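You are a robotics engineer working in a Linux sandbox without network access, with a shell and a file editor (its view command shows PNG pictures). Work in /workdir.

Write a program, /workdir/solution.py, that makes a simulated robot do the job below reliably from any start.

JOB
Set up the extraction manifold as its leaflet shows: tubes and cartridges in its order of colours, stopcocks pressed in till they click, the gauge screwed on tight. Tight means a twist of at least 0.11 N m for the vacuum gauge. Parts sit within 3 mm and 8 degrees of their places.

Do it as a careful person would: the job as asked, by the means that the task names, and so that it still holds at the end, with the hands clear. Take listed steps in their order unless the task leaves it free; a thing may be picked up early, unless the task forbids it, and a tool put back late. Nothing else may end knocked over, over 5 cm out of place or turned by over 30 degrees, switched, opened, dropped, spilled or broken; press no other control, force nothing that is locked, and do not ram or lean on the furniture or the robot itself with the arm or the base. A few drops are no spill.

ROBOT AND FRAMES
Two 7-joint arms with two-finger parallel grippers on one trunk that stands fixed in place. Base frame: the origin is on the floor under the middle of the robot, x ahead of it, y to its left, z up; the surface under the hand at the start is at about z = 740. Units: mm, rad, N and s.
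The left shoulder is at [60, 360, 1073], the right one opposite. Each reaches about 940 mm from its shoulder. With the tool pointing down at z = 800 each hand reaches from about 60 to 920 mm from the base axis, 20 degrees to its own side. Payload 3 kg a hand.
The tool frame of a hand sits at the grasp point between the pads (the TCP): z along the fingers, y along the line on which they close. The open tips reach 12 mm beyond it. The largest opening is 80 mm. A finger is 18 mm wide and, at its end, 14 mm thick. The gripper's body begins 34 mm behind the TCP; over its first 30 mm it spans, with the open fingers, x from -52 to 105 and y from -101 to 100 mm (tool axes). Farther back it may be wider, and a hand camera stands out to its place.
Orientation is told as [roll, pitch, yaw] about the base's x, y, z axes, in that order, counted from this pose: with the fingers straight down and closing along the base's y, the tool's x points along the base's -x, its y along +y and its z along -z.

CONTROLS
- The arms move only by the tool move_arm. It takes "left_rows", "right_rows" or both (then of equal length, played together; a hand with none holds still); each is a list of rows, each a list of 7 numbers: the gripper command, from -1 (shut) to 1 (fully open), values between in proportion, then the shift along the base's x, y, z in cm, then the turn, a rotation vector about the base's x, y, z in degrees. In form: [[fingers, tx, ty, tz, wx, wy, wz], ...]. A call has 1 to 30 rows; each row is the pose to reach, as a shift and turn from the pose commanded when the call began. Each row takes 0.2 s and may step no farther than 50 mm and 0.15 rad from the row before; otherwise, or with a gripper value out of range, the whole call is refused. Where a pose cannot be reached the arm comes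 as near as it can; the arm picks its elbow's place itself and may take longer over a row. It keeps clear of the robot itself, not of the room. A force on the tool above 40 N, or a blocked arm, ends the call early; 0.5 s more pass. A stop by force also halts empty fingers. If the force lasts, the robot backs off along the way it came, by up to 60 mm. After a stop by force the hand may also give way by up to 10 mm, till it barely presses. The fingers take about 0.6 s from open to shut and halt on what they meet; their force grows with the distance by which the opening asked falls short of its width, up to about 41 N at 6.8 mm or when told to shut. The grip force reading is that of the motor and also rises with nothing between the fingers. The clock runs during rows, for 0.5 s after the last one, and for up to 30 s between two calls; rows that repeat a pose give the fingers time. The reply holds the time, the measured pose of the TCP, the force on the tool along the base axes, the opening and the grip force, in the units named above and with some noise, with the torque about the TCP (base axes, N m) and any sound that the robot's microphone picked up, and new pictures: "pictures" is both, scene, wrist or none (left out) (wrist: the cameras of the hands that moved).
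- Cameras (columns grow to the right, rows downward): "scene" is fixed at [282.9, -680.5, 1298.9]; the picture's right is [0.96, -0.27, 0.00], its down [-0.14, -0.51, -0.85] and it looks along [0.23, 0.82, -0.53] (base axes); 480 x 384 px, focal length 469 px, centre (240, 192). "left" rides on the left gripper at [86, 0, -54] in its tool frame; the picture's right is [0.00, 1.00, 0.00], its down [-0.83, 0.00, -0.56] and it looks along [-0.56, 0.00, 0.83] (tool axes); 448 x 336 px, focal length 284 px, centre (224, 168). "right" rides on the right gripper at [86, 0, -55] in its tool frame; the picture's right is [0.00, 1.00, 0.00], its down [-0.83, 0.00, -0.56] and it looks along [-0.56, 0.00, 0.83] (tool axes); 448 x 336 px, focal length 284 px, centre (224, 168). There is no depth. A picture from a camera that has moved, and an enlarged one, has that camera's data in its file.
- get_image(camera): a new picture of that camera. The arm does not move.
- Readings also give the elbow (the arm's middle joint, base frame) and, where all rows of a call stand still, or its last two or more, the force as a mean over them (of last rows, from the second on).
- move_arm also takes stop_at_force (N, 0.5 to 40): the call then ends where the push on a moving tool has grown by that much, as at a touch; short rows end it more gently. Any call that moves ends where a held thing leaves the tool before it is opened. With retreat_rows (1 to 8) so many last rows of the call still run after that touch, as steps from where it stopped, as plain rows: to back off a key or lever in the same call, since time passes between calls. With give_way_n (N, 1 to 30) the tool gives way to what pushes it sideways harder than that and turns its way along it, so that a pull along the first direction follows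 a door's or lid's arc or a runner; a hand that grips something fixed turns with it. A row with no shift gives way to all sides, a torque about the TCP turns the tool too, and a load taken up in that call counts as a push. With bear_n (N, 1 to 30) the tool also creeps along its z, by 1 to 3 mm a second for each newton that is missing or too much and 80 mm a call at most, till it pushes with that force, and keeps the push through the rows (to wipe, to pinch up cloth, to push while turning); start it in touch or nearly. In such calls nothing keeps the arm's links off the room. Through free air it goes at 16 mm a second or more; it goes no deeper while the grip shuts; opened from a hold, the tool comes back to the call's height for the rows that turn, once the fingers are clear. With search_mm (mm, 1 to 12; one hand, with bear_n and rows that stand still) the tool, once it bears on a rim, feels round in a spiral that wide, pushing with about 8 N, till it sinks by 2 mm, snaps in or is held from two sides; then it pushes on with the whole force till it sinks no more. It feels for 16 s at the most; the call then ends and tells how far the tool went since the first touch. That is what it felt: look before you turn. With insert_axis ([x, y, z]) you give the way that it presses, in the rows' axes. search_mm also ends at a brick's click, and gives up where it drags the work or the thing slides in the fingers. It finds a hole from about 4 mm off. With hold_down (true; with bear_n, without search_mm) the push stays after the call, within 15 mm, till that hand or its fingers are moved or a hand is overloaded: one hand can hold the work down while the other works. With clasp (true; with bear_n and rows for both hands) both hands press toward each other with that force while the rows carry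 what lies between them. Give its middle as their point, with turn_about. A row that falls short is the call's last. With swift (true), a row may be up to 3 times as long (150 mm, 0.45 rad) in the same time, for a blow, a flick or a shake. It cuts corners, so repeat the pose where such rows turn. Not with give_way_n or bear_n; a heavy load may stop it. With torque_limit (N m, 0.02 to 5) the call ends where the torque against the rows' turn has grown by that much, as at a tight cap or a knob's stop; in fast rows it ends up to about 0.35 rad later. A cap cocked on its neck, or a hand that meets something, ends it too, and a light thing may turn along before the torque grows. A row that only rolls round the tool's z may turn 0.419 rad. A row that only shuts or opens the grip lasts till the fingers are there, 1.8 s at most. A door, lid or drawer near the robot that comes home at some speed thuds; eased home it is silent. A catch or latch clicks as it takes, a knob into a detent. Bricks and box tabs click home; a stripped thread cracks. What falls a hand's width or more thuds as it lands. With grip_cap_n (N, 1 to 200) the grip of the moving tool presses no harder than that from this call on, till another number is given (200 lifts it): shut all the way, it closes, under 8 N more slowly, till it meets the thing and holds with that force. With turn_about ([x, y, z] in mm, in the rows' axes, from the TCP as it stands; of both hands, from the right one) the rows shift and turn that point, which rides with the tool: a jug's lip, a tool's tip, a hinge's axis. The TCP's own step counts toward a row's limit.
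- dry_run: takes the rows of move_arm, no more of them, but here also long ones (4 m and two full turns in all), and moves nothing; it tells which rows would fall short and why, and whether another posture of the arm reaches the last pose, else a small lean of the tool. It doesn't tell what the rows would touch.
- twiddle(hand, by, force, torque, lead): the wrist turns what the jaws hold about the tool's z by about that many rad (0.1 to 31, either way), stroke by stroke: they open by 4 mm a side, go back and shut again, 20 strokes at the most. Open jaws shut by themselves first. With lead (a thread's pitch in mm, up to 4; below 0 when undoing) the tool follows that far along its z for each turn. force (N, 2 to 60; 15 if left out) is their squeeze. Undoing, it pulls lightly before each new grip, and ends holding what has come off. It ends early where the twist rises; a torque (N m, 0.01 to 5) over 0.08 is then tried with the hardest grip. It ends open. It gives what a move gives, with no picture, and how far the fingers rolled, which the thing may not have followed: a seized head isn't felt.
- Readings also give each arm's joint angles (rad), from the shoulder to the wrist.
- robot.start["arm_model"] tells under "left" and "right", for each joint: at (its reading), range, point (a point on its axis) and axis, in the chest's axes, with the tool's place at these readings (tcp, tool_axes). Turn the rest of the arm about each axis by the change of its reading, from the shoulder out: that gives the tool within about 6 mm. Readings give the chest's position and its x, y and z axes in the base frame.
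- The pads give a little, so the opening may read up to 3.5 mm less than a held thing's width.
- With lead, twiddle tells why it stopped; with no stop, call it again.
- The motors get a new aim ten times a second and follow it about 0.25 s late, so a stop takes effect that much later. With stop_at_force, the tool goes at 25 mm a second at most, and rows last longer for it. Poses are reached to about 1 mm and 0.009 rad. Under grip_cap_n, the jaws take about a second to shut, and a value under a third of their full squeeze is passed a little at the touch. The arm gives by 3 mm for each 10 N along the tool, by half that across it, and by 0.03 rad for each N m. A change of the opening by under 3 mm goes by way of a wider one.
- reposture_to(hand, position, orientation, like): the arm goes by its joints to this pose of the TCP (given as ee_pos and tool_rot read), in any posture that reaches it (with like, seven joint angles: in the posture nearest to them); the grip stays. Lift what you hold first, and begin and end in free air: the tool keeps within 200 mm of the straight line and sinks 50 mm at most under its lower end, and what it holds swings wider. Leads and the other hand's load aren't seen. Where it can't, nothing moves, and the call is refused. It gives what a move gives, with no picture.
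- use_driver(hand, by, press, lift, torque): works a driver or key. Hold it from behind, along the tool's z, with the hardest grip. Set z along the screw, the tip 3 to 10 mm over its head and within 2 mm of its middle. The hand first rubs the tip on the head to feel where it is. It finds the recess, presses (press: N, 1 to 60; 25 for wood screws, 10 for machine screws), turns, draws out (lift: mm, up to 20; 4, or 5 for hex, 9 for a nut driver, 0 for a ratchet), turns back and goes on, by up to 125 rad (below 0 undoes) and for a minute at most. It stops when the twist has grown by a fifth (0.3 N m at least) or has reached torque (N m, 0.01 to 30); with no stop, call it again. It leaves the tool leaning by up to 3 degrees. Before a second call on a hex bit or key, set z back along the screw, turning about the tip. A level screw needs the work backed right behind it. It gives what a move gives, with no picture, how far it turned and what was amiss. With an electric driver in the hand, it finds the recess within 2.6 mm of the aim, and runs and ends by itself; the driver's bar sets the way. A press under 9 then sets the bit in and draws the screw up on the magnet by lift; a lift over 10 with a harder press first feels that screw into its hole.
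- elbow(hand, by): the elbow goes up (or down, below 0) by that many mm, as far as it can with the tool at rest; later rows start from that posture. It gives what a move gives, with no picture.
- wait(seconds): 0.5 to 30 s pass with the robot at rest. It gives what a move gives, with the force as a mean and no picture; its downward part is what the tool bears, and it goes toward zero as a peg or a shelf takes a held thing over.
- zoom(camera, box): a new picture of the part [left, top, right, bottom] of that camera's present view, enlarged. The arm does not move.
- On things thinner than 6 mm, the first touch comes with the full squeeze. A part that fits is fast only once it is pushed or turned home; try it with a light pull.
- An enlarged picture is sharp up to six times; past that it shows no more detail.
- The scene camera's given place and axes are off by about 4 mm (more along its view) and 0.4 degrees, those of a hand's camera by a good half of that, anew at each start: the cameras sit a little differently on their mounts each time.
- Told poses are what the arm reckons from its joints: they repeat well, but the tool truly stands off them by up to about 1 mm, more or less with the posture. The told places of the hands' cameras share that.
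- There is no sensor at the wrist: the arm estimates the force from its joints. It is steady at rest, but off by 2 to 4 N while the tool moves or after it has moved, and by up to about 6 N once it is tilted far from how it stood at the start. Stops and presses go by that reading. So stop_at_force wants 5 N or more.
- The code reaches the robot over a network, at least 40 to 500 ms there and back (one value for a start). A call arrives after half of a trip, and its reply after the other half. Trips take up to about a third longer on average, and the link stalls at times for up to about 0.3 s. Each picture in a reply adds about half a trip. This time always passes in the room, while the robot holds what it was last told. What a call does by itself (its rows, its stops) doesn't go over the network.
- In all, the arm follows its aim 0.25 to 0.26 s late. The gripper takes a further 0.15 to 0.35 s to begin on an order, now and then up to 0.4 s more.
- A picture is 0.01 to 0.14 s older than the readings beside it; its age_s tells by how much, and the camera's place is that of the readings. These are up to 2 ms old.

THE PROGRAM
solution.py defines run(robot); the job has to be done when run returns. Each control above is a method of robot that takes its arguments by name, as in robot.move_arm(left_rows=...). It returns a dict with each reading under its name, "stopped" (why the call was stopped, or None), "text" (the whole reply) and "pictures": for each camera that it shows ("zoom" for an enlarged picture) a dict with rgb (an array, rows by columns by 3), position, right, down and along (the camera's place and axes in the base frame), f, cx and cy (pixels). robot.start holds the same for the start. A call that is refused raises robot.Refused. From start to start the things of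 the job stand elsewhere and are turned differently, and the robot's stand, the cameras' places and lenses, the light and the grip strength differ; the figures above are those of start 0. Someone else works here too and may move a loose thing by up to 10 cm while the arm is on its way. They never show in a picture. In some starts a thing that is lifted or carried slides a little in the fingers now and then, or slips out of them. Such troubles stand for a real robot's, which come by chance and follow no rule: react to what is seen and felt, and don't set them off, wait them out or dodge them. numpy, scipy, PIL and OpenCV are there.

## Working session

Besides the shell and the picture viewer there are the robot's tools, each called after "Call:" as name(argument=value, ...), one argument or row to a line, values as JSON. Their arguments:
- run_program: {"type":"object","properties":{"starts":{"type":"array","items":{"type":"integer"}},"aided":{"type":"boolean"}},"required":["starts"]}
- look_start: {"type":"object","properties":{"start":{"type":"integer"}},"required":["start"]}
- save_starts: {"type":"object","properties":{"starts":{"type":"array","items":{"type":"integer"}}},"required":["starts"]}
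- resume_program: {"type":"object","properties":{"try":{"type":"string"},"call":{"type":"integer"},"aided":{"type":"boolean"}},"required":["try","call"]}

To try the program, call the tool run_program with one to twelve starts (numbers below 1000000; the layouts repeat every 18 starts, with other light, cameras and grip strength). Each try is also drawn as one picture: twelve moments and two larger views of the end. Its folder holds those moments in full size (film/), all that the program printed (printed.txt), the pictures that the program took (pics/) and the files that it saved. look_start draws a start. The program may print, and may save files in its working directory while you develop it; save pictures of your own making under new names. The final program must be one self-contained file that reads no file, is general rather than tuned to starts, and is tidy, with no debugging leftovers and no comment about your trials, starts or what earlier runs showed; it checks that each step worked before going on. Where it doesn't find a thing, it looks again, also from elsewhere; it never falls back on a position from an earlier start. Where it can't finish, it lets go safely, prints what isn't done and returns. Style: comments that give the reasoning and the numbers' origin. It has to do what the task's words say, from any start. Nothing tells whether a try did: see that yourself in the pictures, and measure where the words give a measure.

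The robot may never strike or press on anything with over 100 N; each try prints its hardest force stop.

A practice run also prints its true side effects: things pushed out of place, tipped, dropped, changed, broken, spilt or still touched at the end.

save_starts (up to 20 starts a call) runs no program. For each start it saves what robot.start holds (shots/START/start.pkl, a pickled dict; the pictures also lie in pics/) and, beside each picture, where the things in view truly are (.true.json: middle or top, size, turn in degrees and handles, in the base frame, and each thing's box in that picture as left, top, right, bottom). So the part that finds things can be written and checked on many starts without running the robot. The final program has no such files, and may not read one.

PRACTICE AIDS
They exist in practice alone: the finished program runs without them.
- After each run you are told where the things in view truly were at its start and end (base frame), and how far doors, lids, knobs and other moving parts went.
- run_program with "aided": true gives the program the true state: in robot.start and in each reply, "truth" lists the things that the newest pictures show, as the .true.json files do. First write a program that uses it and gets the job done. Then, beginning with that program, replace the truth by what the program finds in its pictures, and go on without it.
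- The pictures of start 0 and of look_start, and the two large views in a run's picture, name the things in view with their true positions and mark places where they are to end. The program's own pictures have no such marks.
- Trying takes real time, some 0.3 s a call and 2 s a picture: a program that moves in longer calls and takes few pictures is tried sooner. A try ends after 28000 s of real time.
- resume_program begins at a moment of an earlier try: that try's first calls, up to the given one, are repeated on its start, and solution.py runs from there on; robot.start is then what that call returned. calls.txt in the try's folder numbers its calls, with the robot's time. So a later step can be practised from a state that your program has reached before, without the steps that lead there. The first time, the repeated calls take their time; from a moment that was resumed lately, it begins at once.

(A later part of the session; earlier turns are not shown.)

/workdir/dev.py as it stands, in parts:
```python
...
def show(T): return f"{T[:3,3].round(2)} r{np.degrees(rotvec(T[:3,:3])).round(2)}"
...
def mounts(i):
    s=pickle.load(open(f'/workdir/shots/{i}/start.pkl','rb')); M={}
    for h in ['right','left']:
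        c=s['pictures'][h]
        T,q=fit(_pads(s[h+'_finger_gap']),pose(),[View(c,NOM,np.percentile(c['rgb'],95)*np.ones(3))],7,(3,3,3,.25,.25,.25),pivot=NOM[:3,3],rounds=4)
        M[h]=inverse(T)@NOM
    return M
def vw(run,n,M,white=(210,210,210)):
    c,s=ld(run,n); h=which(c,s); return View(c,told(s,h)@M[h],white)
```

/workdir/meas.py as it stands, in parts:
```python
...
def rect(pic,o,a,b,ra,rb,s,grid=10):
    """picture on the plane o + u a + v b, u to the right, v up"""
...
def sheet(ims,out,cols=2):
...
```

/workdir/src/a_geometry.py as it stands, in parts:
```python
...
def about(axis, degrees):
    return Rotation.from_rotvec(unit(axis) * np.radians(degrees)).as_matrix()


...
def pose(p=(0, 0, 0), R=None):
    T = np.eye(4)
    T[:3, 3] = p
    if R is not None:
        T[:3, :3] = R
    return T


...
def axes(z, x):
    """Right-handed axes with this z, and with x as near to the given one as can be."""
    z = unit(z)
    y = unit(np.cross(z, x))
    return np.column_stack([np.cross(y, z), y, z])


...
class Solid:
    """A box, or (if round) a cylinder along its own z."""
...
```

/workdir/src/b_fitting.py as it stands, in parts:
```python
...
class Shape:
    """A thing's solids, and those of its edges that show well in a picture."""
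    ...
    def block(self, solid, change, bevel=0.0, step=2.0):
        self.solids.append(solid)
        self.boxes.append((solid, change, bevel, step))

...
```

View /workdir/tmp/a.png

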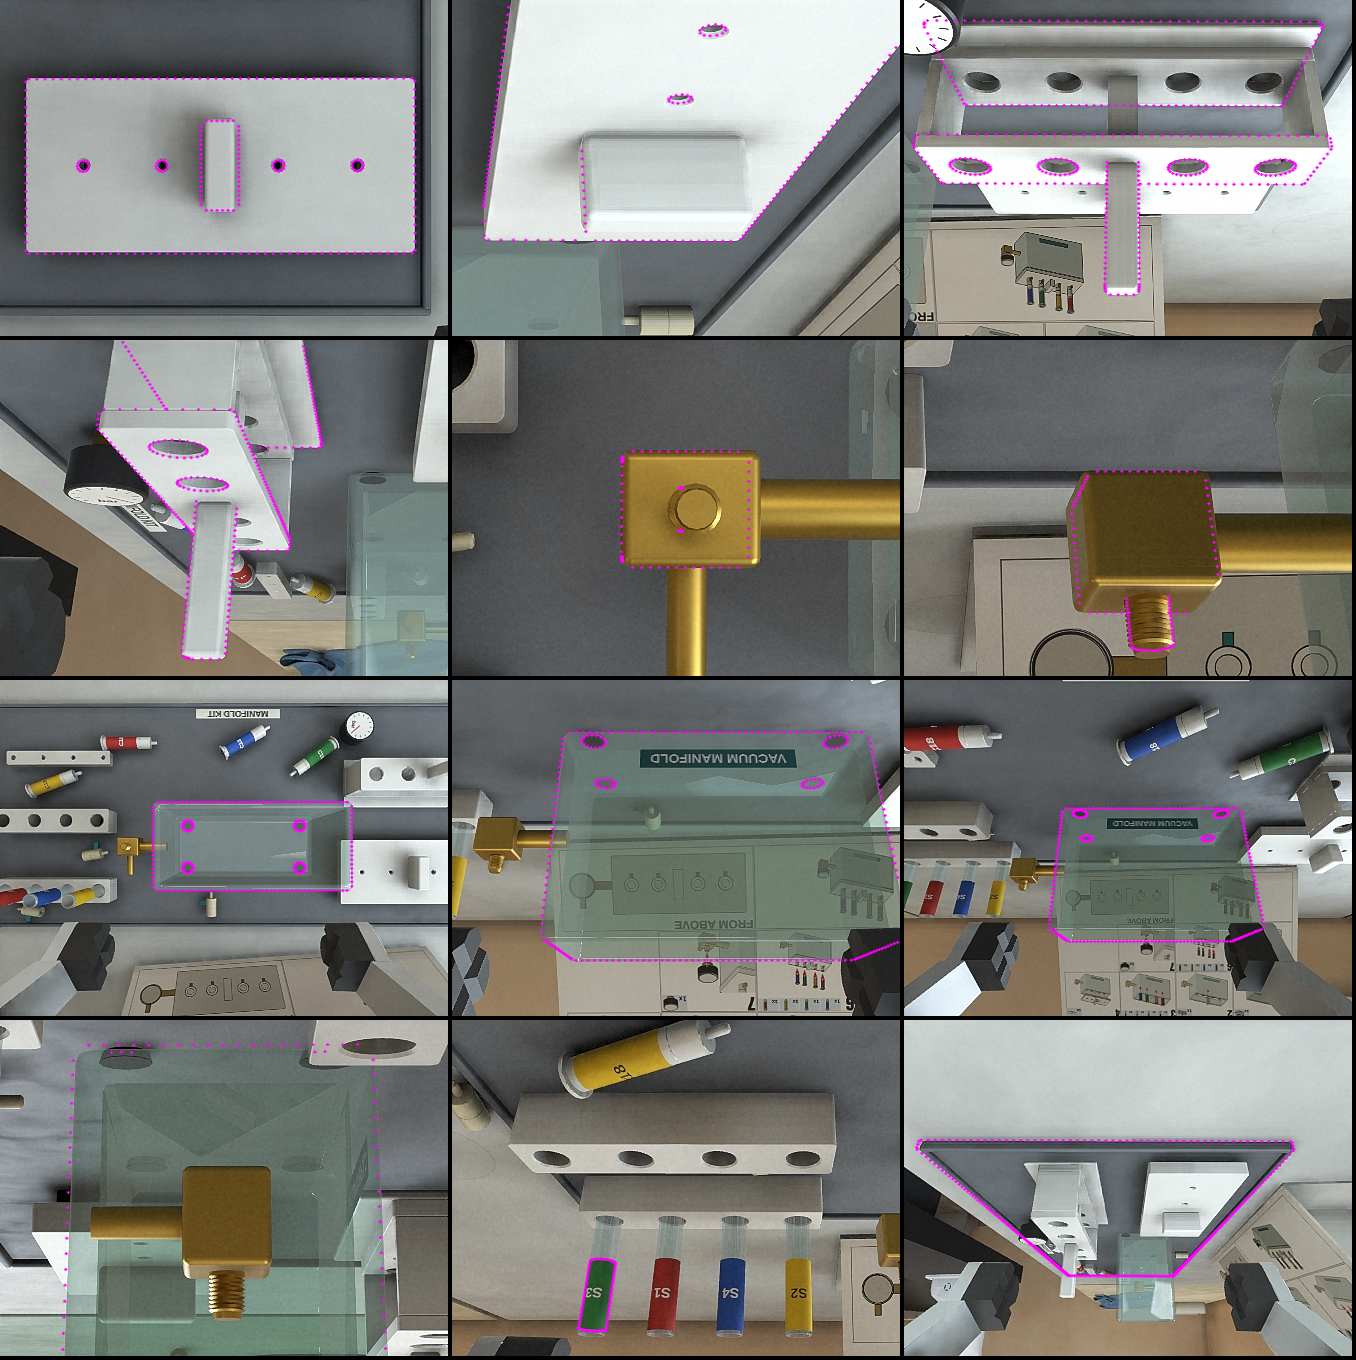

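```bash
cd /workdir; cat > tmp/f5.py <<'EOF'
import sys; sys.path.insert(0,'/workdir')
from dev import *
from meas import rect
M=mounts(1); r='007_start1'
up=np.array([.5,0,.866]); nrm=np.array([-.866,0,.5])
s=Shape(); s.block(Solid(pose(up*151-nrm*.75,axes(up,nrm)),(.75,210,151)),ANY,0,8)
vs=[vw(r,n,M) for n in 'leaf_front leaf_front2 leaf_left leaf_right'.split()]
T,q=fit(s,pose((705,162,741),about(Z,-5)),vs,12,(10,10,2,0,1,2),rounds=4); print(show(T),q)
v=vs[0]
pic=dict(rgb=v.rgb,position=v.eye,right=v.camera[:3,0],down=v.camera[:3,1],along=v.camera[:3,2],f=v.f,cx=v.centre[0],cy=v.centre[1])
sheet([rect(pic,T[:3,3],-T[:3,1],T[:3,:3]@up,(-220,220),(-10,310),3,10)],'tmp/a.png')
EOF
python3 tmp/f5.py
```

```text
[704.9  163.33 743.05] r[ 0.02 -0.47 -5.21] 0.6456987188755532
```

View /workdir/tmp/a.png

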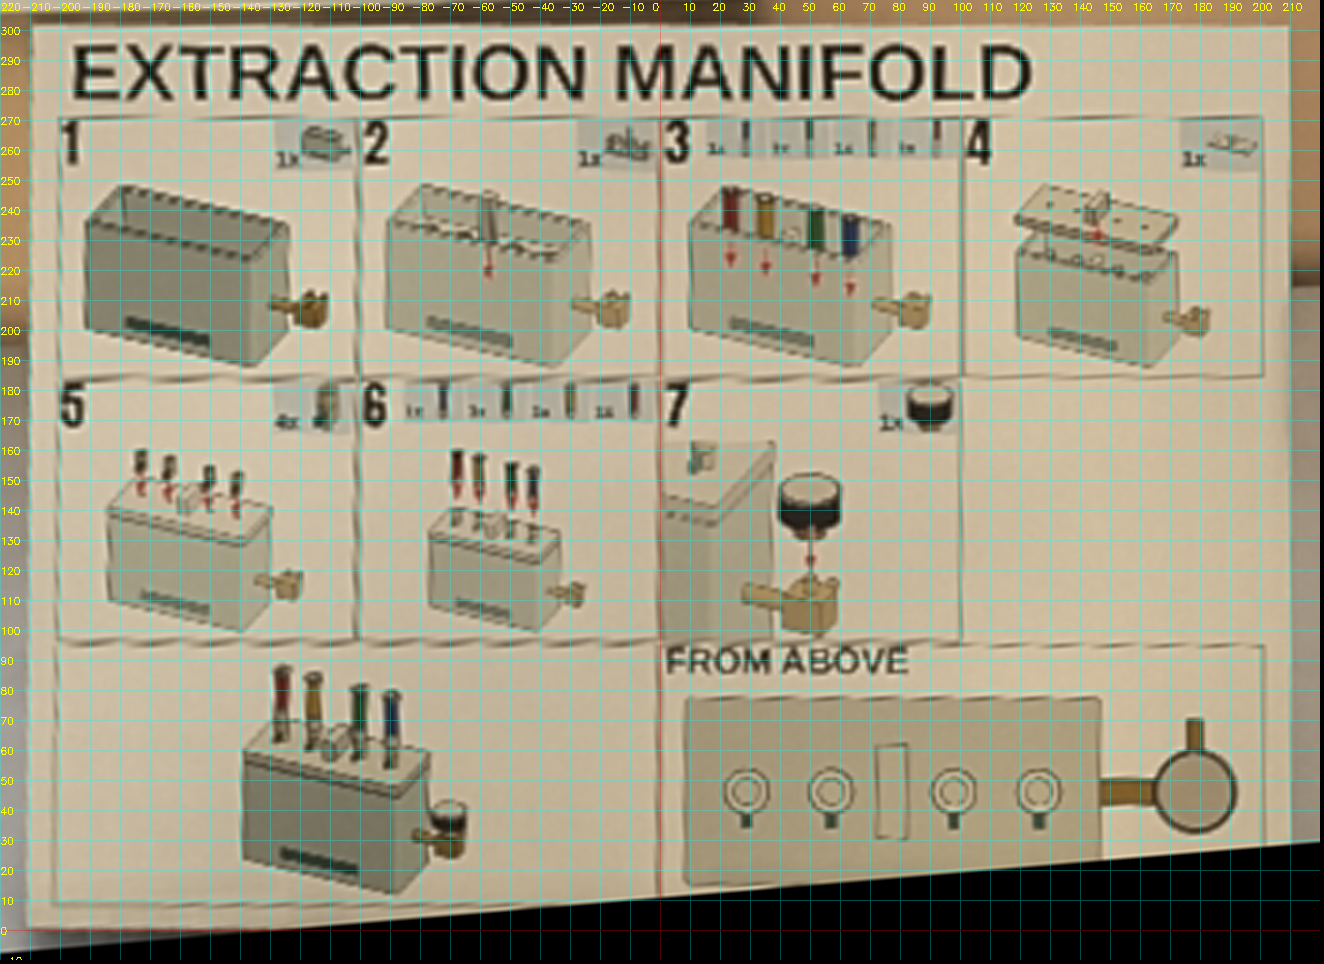

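```bash
cd /workdir; ls; cat src/a_geometry.py; cat src/b_fitting.py
```

```text
dev.py
meas.py
mont.py
pics
runs
shots
solution.py
src
start0
tmp
x1.py
x2.py
x3.py
x4.py
xlib.py
import itertools

import cv2
import numpy as np
from scipy.spatial.transform import Rotation

# --------------------------------------------------------------------------------------------------
# Geometry. A pose is a 4 x 4 matrix; lengths are in mm, angles in degrees unless a name says rad.
# --------------------------------------------------------------------------------------------------

X, Y, Z = np.eye(3)
DOWN = np.diag([-1.0, 1.0, -1.0])       # the tool's axes when roll, pitch and yaw read zero


def unit(v):
    v = np.asarray(v, float)
    return v / np.maximum(np.linalg.norm(v, axis=-1, keepdims=True), 1e-12)


def about(axis, degrees):
    return Rotation.from_rotvec(unit(axis) * np.radians(degrees)).as_matrix()


def rotvec(R):
    return Rotation.from_matrix(R).as_rotvec()


def pose(p=(0, 0, 0), R=None):
    T = np.eye(4)
    T[:3, 3] = p
    if R is not None:
        T[:3, :3] = R
    return T


def inverse(T):
    return pose(-T[:3, :3].T @ T[:3, 3], T[:3, :3].T)


def carry(T, points):
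    return np.asarray(points, float) @ T[:3, :3].T + T[:3, 3]


def shifted(T, shift):
    return pose(T[:3, 3] + shift, T[:3, :3])


def axes(z, x):
    """Right-handed axes with this z, and with x as near to the given one as can be."""
    z = unit(z)
    y = unit(np.cross(z, x))
    return np.column_stack([np.cross(y, z), y, z])


def heading(v):
    return np.degrees(np.arctan2(v[1], v[0]))


def angle(a, b):
    return np.degrees(np.arccos(np.clip(unit(a) @ unit(b), -1, 1)))


def wrapped(degrees, period=360):
    return (degrees + period / 2) % period - period / 2


class Solid:
    """A box, or (if round) a cylinder along its own z."""

    def __init__(self, T, half, round_=False):
        self.T, self.half, self.round = T, np.asarray(half, float), round_

    def at(self, T):
        return Solid(T @ self.T, self.half, self.round)

    def distance(self, points):
        """Signed distance of the points from the surface."""
        q = np.abs((points - self.T[:3, 3]) @ self.T[:3, :3])
        if self.round:
            d = np.stack([np.hypot(q[..., 0], q[..., 1]) - self.half[0], q[..., 2] - self.half[2]], -1)
        else:
            d = q - self.half
        return np.sqrt((np.maximum(d, 0) ** 2).sum(-1)) + np.minimum(d.max(-1), 0)

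    def hides(self, eye, points, shrink):
        """Which points lie behind this solid, shrunk a little so that it spares its own outline."""
        half = np.maximum(self.half - shrink, 0.01)
        o = (eye - self.T[:3, 3]) @ self.T[:3, :3]
        d = (points - eye) @ self.T[:3, :3]
        d = np.where(np.abs(d) < 1e-9, 1e-9, d)
        a, b = (-half - o) / d, (half - o) / d
        enter, leave = np.minimum(a, b).max(1), np.maximum(a, b).min(1)
        if self.round:
            dd, od = (d[:, :2] ** 2).sum(1), d[:, :2] @ o[:2]
            root = np.sqrt(np.maximum(od ** 2 - dd * (o[:2] @ o[:2] - half[0] ** 2), 0))
            enter, leave = np.maximum(enter, (-od - root) / dd), np.minimum(leave, (-od + root) / dd)
        return (enter < leave) & (enter < 1) & (leave > 0)

    def skin(self, step):
        """Points on the surface, at most `step` apart."""
        ticks = [np.linspace(-h, h, int(np.ceil(2 * h / step)) + 1) for h in self.half]
        if self.round:
            r = self.half[0]
            t = np.linspace(0, 2 * np.pi, max(8, int(np.ceil(2 * np.pi * r / step))), endpoint=False)
            points = [(r * np.cos(a), r * np.sin(a), z) for a in t for z in ticks[2]]
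            points += [(0, 0, -self.half[2]), (0, 0, self.half[2])]
        else:
            points = np.array(list(itertools.product(*ticks)))
            points = points[(np.abs(points) > self.half - 1e-6).any(1)]
        return carry(self.T, points)


def box(x, y, z):
    """The box that spans these three ranges."""
    spans = np.array([x, y, z], float)
    return Solid(pose(spans.mean(1)), np.abs(spans[:, 1] - spans[:, 0]) / 2)


def rod(start, end, radius):
    start, end = np.asarray(start, float), np.asarray(end, float)
    way = unit(end - start)
    R = axes(way, X if abs(way[0]) < 0.9 else Y)
    return Solid(pose((start + end) / 2, R), (radius, radius, np.linalg.norm(end - start) / 2), True)


def clearance(points, solids, far=60.0):
    """The least distance from each set of points (sets by points by 3) to the solids, up to `far`."""
    middle = (points.max(1) + points.min(1)) / 2
    radius = np.linalg.norm(points - middle[:, None], axis=2).max(1)
    least = np.full(len(points), far)
    for solid in solids:
        near = solid.distance(middle) - radius < least
        if near.any():
            least[near] = np.minimum(least[near], solid.distance(points[near]).min(1))
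    return least


# --------------------------------------------------------------------------------------------------
# Pictures, and fitting a shape's outline to them
# --------------------------------------------------------------------------------------------------

# What changes across an edge, as weights on (brightness, red against green, yellow against blue)
# for the inner side against the outer one. ANY takes a change of whatever kind.
BRIGHT, DARK, ANY = (1, 0, 0), (-1, 0, 0), (0, 0, 0)


def sample(image, pixels):
    """The image at these (column, row) places; pixel centres lie at halves."""
    where = np.ascontiguousarray(pixels.reshape(-1, pixels.shape[-2], 2) - 0.5, np.float32)
    values = cv2.remap(image, where, None, cv2.INTER_LINEAR, borderMode=cv2.BORDER_REPLICATE)
    return values.reshape(pixels.shape[:-1] + image.shape[2:])


def tones(rgb):
    """Brightness and two colour differences of white-balanced pixels (white is 1).

    The differences are divided by the brightness, so that shade does not change them; the 0.15
    keeps the grain of dark pixels from counting as colour.
    """
    r, g, b = np.moveaxis(rgb, -1, 0)
    light = (r + g + b) / 3
    return np.stack([light, (r - g) / (light + 0.15), ((r + g) / 2 - b) / (light + 0.15)], -1)


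class View:
    """A picture with its camera's pose (axes: right, down, along)."""

    def __init__(self, picture, camera, white, screens=()):
        self.rgb, self.camera, self.screens = picture['rgb'], camera, list(screens)
        self.f, self.centre = picture['f'], np.array([picture['cx'], picture['cy']])
        self.size = np.array(self.rgb.shape[1::-1])
        self.balance(white)

    def balance(self, white):
        self.tones = tones(cv2.GaussianBlur(self.rgb.astype(np.float32), (0, 0), 0.8) / np.float32(white))

    @property
    def eye(self):
        return self.camera[:3, 3]

    def depth(self, points):
        return (points - self.eye) @ self.camera[:3, 2]

    def pixels(self, points):
        q = (np.asarray(points, float) - self.eye) @ self.camera[:3, :3]
        return self.centre + self.f * q[..., :2] / np.maximum(q[..., 2:], 1e-3)

    def shows(self, points, screens=(), margin=2):
        """Which points are in the picture, and hidden neither by the fingers nor by the screens."""
        points = np.asarray(points, float)
        flat = points.reshape(-1, 3)
        pixels = self.pixels(flat)
        seen = ((pixels > margin) & (pixels < self.size - margin)).all(1)
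        for solid in self.screens + list(screens):
            if seen.any():
                seen[seen] = ~solid.hides(self.eye, flat[seen], 0.0)
        return seen.reshape(points.shape[:-1])

    def at(self, points):
        return sample(self.tones, self.pixels(points))


class Shape:
    """A thing's solids, and those of its edges that show well in a picture."""

    def __init__(self):
        self.solids, self.marks, self.boxes, self.barrels = [], [], [], []

    def line(self, start, end, inward, change, face=(0, 0, 0), step=2.0):
        """A straight edge; if it lies on a face, that face's normal tells from where it is seen."""
        start, end = np.asarray(start, float), np.asarray(end, float)
        n = max(3, int(np.linalg.norm(end - start) / step))
        for t in (np.arange(n) + 0.5) / n:
            self.marks.append([start + t * (end - start), unit(end - start), inward, change, face])

    def circle(self, centre, radius, change, count=24):
        """A circle on a face that looks along z."""
        for t in np.arange(count) * 2 * np.pi / count:
            out = np.array([np.cos(t), np.sin(t), 0])
            self.marks.append([centre + radius * out, np.cross(Z, out), -out, change, Z])

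    def band(self, z, radius, inward, change, count=32):
        """The border of a band of colour round a barrel; `inward` is +1 if the band lies above it."""
        for t in np.arange(count) * 2 * np.pi / count:
            out = np.array([np.cos(t), np.sin(t), 0])
            self.marks.append([z * Z + radius * out, np.cross(Z, out), inward * Z, change, out])

    def block(self, solid, change, bevel=0.0, step=2.0):
        self.solids.append(solid)
        self.boxes.append((solid, change, bevel, step))

    def barrel(self, low, high, radius, change, ends=(True, True), step=1.5):
        """A cylinder along z; `ends` tells whether its low and its high rim belong to its outline."""
        self.solids.append(rod(low * Z, high * Z, radius))
        self.barrels.append((low, high, radius, change, ends, step))

    def outline(self, eye):
        """Points, tangents, inward directions and changes of the edges that are seen from the eye."""
        parts = []

        def add(points, tangents, inward, change):
            parts.append(np.stack(np.broadcast_arrays(points, tangents, inward, np.array(change, float)), 1))

        if self.marks:
            marks = np.array(self.marks, float)
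            facing = (unit(eye - marks[:, 0]) * marks[:, 4]).sum(1)
            parts.append(marks[(facing > 0.25) | ~marks[:, 4].any(1), :4])
        for solid, change, bevel, step in self.boxes:
            R, half, e = solid.T[:3, :3], solid.half, carry(inverse(solid.T), eye)
            for k, s, t in itertools.product(range(3), (-1, 1), (-1, 1)):
                i, j = (k + 1) % 3, (k + 2) % 3
                if (s * e[i] > half[i]) != (t * e[j] > half[j]):        # one face shows, one does not
                    along, corner = np.eye(3)[k], np.zeros(3)
                    corner[i], corner[j] = s * (half[i] - bevel), t * (half[j] - bevel)
                    out = unit(np.cross(along, e - corner))
                    out *= np.sign(out @ corner)
                    reach = half[k] - bevel - 0.5
                    ticks = np.linspace(-reach, reach, max(3, int(2 * reach / step)))[:, None]
                    add(carry(solid.T, corner + bevel * out + ticks * along), R @ along, -R @ out, change)
        for low, high, radius, change, ends, step in self.barrels:
            off = np.hypot(eye[0], eye[1])
            if off > 1.2 * radius:
                ticks = np.linspace(low + 0.7, high - 0.7, max(3, int((high - low) / step)))[:, None]
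                for side in (-1, 1):
                    t = np.arctan2(eye[1], eye[0]) + side * np.arccos(radius / off)
                    out = np.array([np.cos(t), np.sin(t), 0])
                    add(radius * out + ticks * Z, Z, -out, change)
            t = np.linspace(0, 2 * np.pi, max(12, int(2 * np.pi * radius / step * 1.3)), endpoint=False)
            out = np.column_stack([np.cos(t), np.sin(t), 0 * t])
            for z, sign, used in ((low, -1, ends[0]), (high, 1, ends[1])):
                rim = radius * out + z * Z
                sight = unit(eye - rim)
                wall = (sight * out).sum(1)
                keep = ((wall > 0) != (sign * sight[:, 2] > 0)) & (np.abs(wall) > 0.12) & used
                add(rim[keep], np.cross(Z, out[keep]), -out[keep] - sign * Z, change)
        edges = np.concatenate(parts)
        for solid in self.solids:
            edges = edges[~solid.hides(eye, edges[:, 0], 0.35)]
        return edges


class Trace:
    """The steps in a picture that lie across a shape's edges, within `reach` mm of each edge point."""

    def __init__(self, shape, T, view, reach, screens=()):
        edges = shape.outline(carry(inverse(T), view.eye))
        edges = edges[view.shows(carry(T, edges[:, 0]), screens, 4)]
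        self.view, self.local = view, edges[:, 0]
        if not len(edges):
            return
        points, R = carry(T, self.local), T[:3, :3]
        self.start, self.scale = view.pixels(points), view.depth(points) / view.f       # mm a pixel
        along = unit(view.pixels(points + 0.1 * edges[:, 1] @ R.T) - self.start)
        self.normal = along[:, ::-1] * (1, -1)
        inward = view.pixels(points + 0.1 * edges[:, 2] @ R.T) - self.start
        self.normal *= -np.sign((self.normal * inward).sum(1, keepdims=True) + 1e-12)
        half = int(np.clip(reach / np.median(self.scale), 3, 70)) + 2
        steps = np.arange(-half, half + 1.0)
        ray = self.start[:, None] + steps[:, None] * self.normal[:, None]
        profile = sum(sample(view.tones, ray + k * along[:, None]) for k in (-2, -1, 0, 1, 2)) / 5
        fall = (profile[:, :-2] - profile[:, 2:]) * (1.0, 0.8, 0.8)
        change = edges[:, 3]
        strength = np.where(change.any(1)[:, None], np.einsum('nkc,nc->nk', fall, change),
                            np.linalg.norm(fall, axis=2))
        before, here, after = strength[:, :-2], strength[:, 1:-1], strength[:, 2:]
        bend = np.minimum(before - 2 * here + after, -1e-6)
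        self.offset = (steps[2:-2] + np.clip((before - after) / (2 * bend), -0.5, 0.5)) * self.scale[:, None]
        # A step of a twentieth of white counts half: grain stays well below it.
        self.weight = np.where((here >= before) & (here > after) & (here > 0),
                               here ** 2 / (here ** 2 + 0.05 ** 2), 0)

    def moved(self, points):
        """How far these places of the edge points lie from where they were traced, across the edge."""
        return ((self.view.pixels(points) - self.start) * self.normal).sum(-1) * self.scale

    def pull(self, moved, width):
        """For each point, how far off the likeliest step is, and how much it counts."""
        gap = self.offset - moved[:, None]
        width = np.maximum(width, 0.7 * self.scale)[:, None]
        w = self.weight * np.exp(-0.5 * (gap / width) ** 2)
        total = w.sum(1)
        return (w * gap).sum(1) / (total + 1e-9), total / (total + 0.3), w.max(1)


def nudged(T, step, pivot):
    """The pose shifted by step[:3] and turned about the pivot by the rotation vector step[3:] (deg)."""
    R = Rotation.from_rotvec(np.radians(step[3:])).as_matrix()
    return pose(pivot + R @ (T[:3, 3] - pivot) + step[:3], R @ T[:3, :3])


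def fit(shape, guess, views, reach, spread, basis=np.eye(3), screens=(), pivot=(0, 0, 0), rounds=3):
    """The pose near the guess at which the shape's edges lie on steps in the pictures.

    `spread` tells how far the guess may be off along and about the columns of `basis`, turning about
    the shape's point `pivot`. Each edge point is drawn to the steps near it, and "near" shrinks from
    `reach` to a fifth of a mm. Returns the pose and the share of edge points that found a step.
    """
    frame_ = np.kron(np.eye(2), basis) * np.asarray(spread, float)
    pivot = carry(guess, pivot)
    T, state, share = guess, np.zeros(6), 0.0
    for round_ in range(rounds):
        near = max(reach / 2.5 ** round_, 0.6)
        traces = [t for t in (Trace(shape, T, v, near, screens) for v in views) if len(t.local)]
        if sum(len(t.local) for t in traces) < 8:
            return T, 0.0
        for width in np.geomspace(near / 2, max(near / 8, 0.2), 7):
            probes = [nudged(guess, frame_ @ (state + 1e-3 * e), pivot) for e in np.eye(6)]
            normal, drive, found = np.eye(6), -state, []
            for trace in traces:
                moved = trace.moved(carry(T, trace.local))
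                slope = np.array([trace.moved(carry(P, trace.local)) - moved for P in probes]).T / 1e-3
                gap, weight, best = trace.pull(moved, width)
                # Neighbouring points share their errors, so each counts as if it were 0.5 mm off.
                weight = weight / (0.5 ** 2 + trace.scale ** 2)
                normal, drive = normal + (slope.T * weight) @ slope, drive + slope.T @ (weight * gap)
                found.append(best)
            state = state + np.linalg.solve(normal, drive)
            T = nudged(guess, frame_ @ state, pivot)
        share = float(np.concatenate(found).mean())
    return T, share
```

```bash
cd /workdir; cat dev.py; cat xlib.py; cat meas.py; cat mont.py; ls runs runs/*; ls shots/0 shots/0/*
```

```text
"""Development helpers: load src modules into one namespace."""
import glob, pickle, sys, json, time
for f in sorted(glob.glob('/workdir/src/*.py')): exec(compile(open(f).read(),f,'exec'))
from meas import sheet, ld
np.set_printoptions(suppress=True,precision=2,linewidth=170)
NOM=pose((86,0,-54.5),np.array([[0,1,0],[-.8268,0,-.5625],[-.5625,0,.8268]]).T)
NOM[:3,:3]=Rotation.from_matrix(NOM[:3,:3]).as_matrix()
def told(s,h): return pose(s[h+'_ee_pos'],Rotation.from_euler('xyz',s[h+'_tool_rot']).as_matrix()@DOWN)
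def which(c,s): return min(['left','right'],key=lambda h:np.linalg.norm(np.array(s[h+'_ee_pos'])-c['position']))
def draw(view,items,scale=1,screens=()):
    im=cv2.resize(view.rgb,None,fx=scale,fy=scale,interpolation=cv2.INTER_CUBIC)
    for sh,T in items:
        e=sh.outline(carry(inverse(T),view.eye)); P=carry(T,e[:,0]); P=P[view.shows(P,screens)]
        for u in view.pixels(P)*scale-.5: cv2.circle(im,tuple(int(x*16) for x in u),14,(255,0,255),-1,cv2.LINE_AA,4)
    return im
def show(T): return f"{T[:3,3].round(2)} r{np.degrees(rotvec(T[:3,:3])).round(2)}"
def _pads(gap,yb=9.72,x=8.75,zt=12.0,zr=-5.4,rho=4.0,yr=8.4):
    s=Shape()
    for k in (-1,1):
        y=lambda d:k*(gap/2+d)
        s.line((x,y(yb),-5),(x,y(yb),7),-k*Y,DARK,step=.6)
        m=unit([66,0,80])
        s.line(np.array([x-rho,y(2.5),zt-rho])+rho*m,np.array([x-rho,y(9),zt-rho])+rho*m,-Z,DARK,step=.5)
        s.line((-x,y(2),zr),(-x,y(7.5),zr),Z,DARK,step=.5)
        s.line((-7.5,y(yr),zr),(7.5,y(yr),zr),-k*Y,DARK,step=1)
    return s
def mounts(i):
    s=pickle.load(open(f'/workdir/shots/{i}/start.pkl','rb')); M={}
    for h in ['right','left']:
        c=s['pictures'][h]
        T,q=fit(_pads(s[h+'_finger_gap']),pose(),[View(c,NOM,np.percentile(c['rgb'],95)*np.ones(3))],7,(3,3,3,.25,.25,.25),pivot=NOM[:3,3],rounds=4)
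        M[h]=inverse(T)@NOM
    return M
def vw(run,n,M,white=(210,210,210)):
    c,s=ld(run,n); h=which(c,s); return View(c,told(s,h)@M[h],white)
import numpy as np, json, pickle
from scipy.spatial.transform import Rotation as Rot
R0=np.diag([-1.,1,-1])
def rot(ax,d): return Rot.from_euler(ax,d,degrees=True).as_matrix()
def pose(r,h):
    return np.array(r[h+'_ee_pos'],float), Rot.from_euler('xyz',r[h+'_tool_rot']).as_matrix()@R0
CAM=np.array([86,0,-54.5]); 
class A:
    def __init__(s,robot,h):
        s.robot=robot;s.h=h;s.p,s.R=pose(robot.start,h);s.g=1
    def go(s,p=None,R=None,g=None,hold=1,step=40,**kw):
        p=s.p if p is None else np.array(p,float); R=s.R if R is None else R
        if g is not None: s.g=g
        w=Rot.from_matrix(R@s.R.T).as_rotvec(); d=p-s.p
        n=int(max(np.linalg.norm(d)/step,np.linalg.norm(w)/0.14))+1
        rows=[[s.g,*(d*(i+1)/n/10),*np.degrees(w*(i+1)/n)] for i in range(n)]
        rows+=[rows[-1]]*hold
        r=s.robot.move_arm(**{s.h+'_rows':rows[:30]},**kw)
        s.p,s.R=p,R
        q,Q=pose(r,s.h)
        if r['stopped']: s.p,s.R=q,Q
        h=s.h
        extra=[l for l in r['text'].split('\n') if not l.startswith(('left_','right_','chest','time'))]
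        print(h,'t',r['time'],'to',p.round(1),'err',(q-p).round(1),'rot',np.degrees(Rot.from_matrix(Q@R.T).as_rotvec()).round(1),'F',r[h+'_contact_force'],'gap',r[h+'_finger_gap'],r[h+'_grasp_force'],r['stopped'],extra)
        s.r=r
        return r
    def campose(s,eye,R):
        return s.go(np.array(eye,float)-R@CAM,R)
    def zoom(s,box=(0,0,448,336),name=None):
        r=s.robot.zoom(camera=s.h,box=[float(b) for b in box])
        if name: pickle.dump((r['pictures']['zoom'],s.r if hasattr(s,'r') else None),open(name+'.pkl','wb'))
        return r
    def zoom_at(s,P,size,name=None):
        c=s.p+s.R@CAM; v=s.R.T@(np.array(P,float)-c)
        z=v@[-.5625,0,.8268]; u=224+283.5*v[1]/z; w=168+283.5*(v@[-.8268,0,-.5625])/z
        k=min(max(size*283.5/z/2,28),168)
        u=np.clip(u,k*4/3,448-k*4/3); w=np.clip(w,k,336-k)
        return s.zoom([u-k*4/3,w-k,u+k*4/3,w+k],name)
def things(r,n): return [t for t in (r['truth']['things'] if isinstance(r['truth'],dict) else r['truth']) if n in t['name']]
import numpy as np, cv2, pickle
from xlib import *
def proj(pic,P):
    d=np.asarray(P,float)-pic['position']; z=d@pic['along']
    return np.stack([pic['cx']+pic['f']*(d@pic['right'])/z, pic['cy']+pic['f']*(d@pic['down'])/z],-1)
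def rect(pic,o,a,b,ra,rb,s,grid=10):
    """picture on the plane o + u a + v b, u to the right, v up"""
    u=np.arange(ra[0],ra[1],1/s)+.5/s; v=np.arange(rb[1],rb[0],-1/s)-.5/s
    U,V=np.meshgrid(u,v)
    P=np.asarray(o,float)+U[...,None]*np.asarray(a)+V[...,None]*np.asarray(b)
    q=proj(pic,P).astype(np.float32)-0.5
    im=cv2.remap(pic['rgb'],q[...,0],q[...,1],cv2.INTER_CUBIC)
    if grid:
        ov=im.copy()
        for g in range(int(np.ceil(ra[0]/grid))*grid,int(ra[1]),grid):
            x=int(round((g-ra[0])*s)); cv2.line(ov,(x,0),(x,im.shape[0]),(0,255,255) if g else (255,0,0),1)
        for g in range(int(np.ceil(rb[0]/grid))*grid,int(rb[1]),grid):
            y=int(round((rb[1]-g)*s)); cv2.line(ov,(0,y),(im.shape[1],y),(0,255,255) if g else (255,0,0),1)
        im=cv2.addWeighted(im,.7,ov,.3,0)
        k=1 if grid*s>28 else 2
        for g in range(int(np.ceil(ra[0]/grid/k))*grid*k,int(ra[1]),grid*k):
            cv2.putText(im,str(g),(int((g-ra[0])*s)-8,10),0,.33,(255,255,0),1)
        for g in range(int(np.ceil(rb[0]/grid/k))*grid*k,int(rb[1]),grid*k):
            cv2.putText(im,str(g),(0,int((rb[1]-g)*s)+4),0,.33,(255,255,0),1)
    return im
def sheet(ims,out,cols=2):
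    w=max(i.shape[1] for i in ims); rows=[ims[k:k+cols] for k in range(0,len(ims),cols)]
    W=max(sum(i.shape[1]+4 for i in r) for r in rows); H=sum(max(i.shape[0] for i in r)+4 for r in rows)
    S=np.zeros((H,W,3),np.uint8); y=0
    for r in rows:
        x=0
        for i in r:
            if i.ndim==2: i=np.dstack([i]*3)
            S[y:y+i.shape[0],x:x+i.shape[1]]=i; x+=i.shape[1]+4
        y+=max(i.shape[0] for i in r)+4
    cv2.imwrite(out,S[...,::-1])
def ld(run,n): return pickle.load(open(f'/workdir/runs/{run}/{n}.pkl','rb'))
import sys
from PIL import Image
def mont(files,out,cols=2,scale=1,rot=0):
    ims=[Image.open(f).convert('RGB').rotate(rot) for f in files]
    w=int(max(i.width for i in ims)*scale);h=int(max(i.height for i in ims)*scale)
    rows=(len(ims)+cols-1)//cols
    W=Image.new('RGB',(w*cols,h*rows))
    for k,i in enumerate(ims):
        W.paste(i.resize((int(i.width*scale),int(i.height*scale)),Image.LANCZOS),(w*(k%cols),h*(k//cols)))
    W.save(out)
if __name__=='__main__':
    mont(sys.argv[5:],sys.argv[1],int(sys.argv[2]),float(sys.argv[3]),int(sys.argv[4]))
runs:
002_start1
003_start4
004_start4
005_start6
006_start6
007_start1
008_start6

runs/002_start1:
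pics

runs/003_start4:
calls.txt
film
film.png
pics
printed.txt
solution.py

runs/004_start4:
calls.txt
film
film.png
pics
printed.txt
solution.py

runs/005_start6:
calls.txt
f_0.pkl
f_20.pkl
f_45.pkl
f_back.pkl
f_open.pkl
f_side.pkl
f_tip.pkl
film
film.png
h_back.pkl
h_side.pkl
h_tip.pkl
pics
printed.txt
solution.py

runs/006_start6:
calls.txt
car_end.pkl
car_side.pkl
car_top.pkl
cart_top.pkl
end_all.pkl
film
film.png
gau_side.pkl
gau_top.pkl
lid_end.pkl
lid_far.pkl
lid_top.pkl
pics
printed.txt
racks_all.pkl
racks_end.pkl
racks_side.pkl
racks_top.pkl
rend_all.pkl
sc_top.pkl
solution.py
tank_all.pkl
tank_side.pkl
tank_side_all.pkl
tank_top.pkl
valve_end.pkl
valve_side.pkl
valve_top.pkl

runs/007_start1:
calls.txt
film
film.png
leaf_front.pkl
leaf_front2.pkl
leaf_left.pkl
leaf_left2.pkl
leaf_right.pkl
leaf_right2.pkl
left_f1.pkl
left_f2.pkl
left_fa.pkl
left_fb.pkl
left_g00.pkl
left_g01.pkl
left_g02.pkl
left_g03.pkl
left_g04.pkl
left_g05.pkl
left_g06.pkl
left_g07.pkl
left_g08.pkl
left_g09.pkl
left_g10.pkl
left_g11.pkl
left_g12.pkl
left_g13.pkl
left_g14.pkl
left_g15.pkl
pics
printed.txt
right_f1.pkl
right_f2.pkl
right_fa.pkl
right_fb.pkl
right_g00.pkl
right_g01.pkl
right_g02.pkl
right_g03.pkl
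right_g04.pkl
right_g05.pkl
right_g06.pkl
right_g07.pkl
right_g08.pkl
right_g09.pkl
right_g10.pkl
right_g11.pkl
right_g12.pkl
right_g13.pkl
right_g14.pkl
right_g15.pkl
solution.py

runs/008_start6:
calls.txt
film
film.png
leaf.pkl
pics
printed.txt
solution.py
shots/0/start.pkl

shots/0:
pics
start.pkl

shots/0/pics:
000_left.json
000_left.png
000_left.true.json
000_right.json
000_right.png
000_right.true.json
000_scene.json
000_scene.png
000_scene.true.json
```

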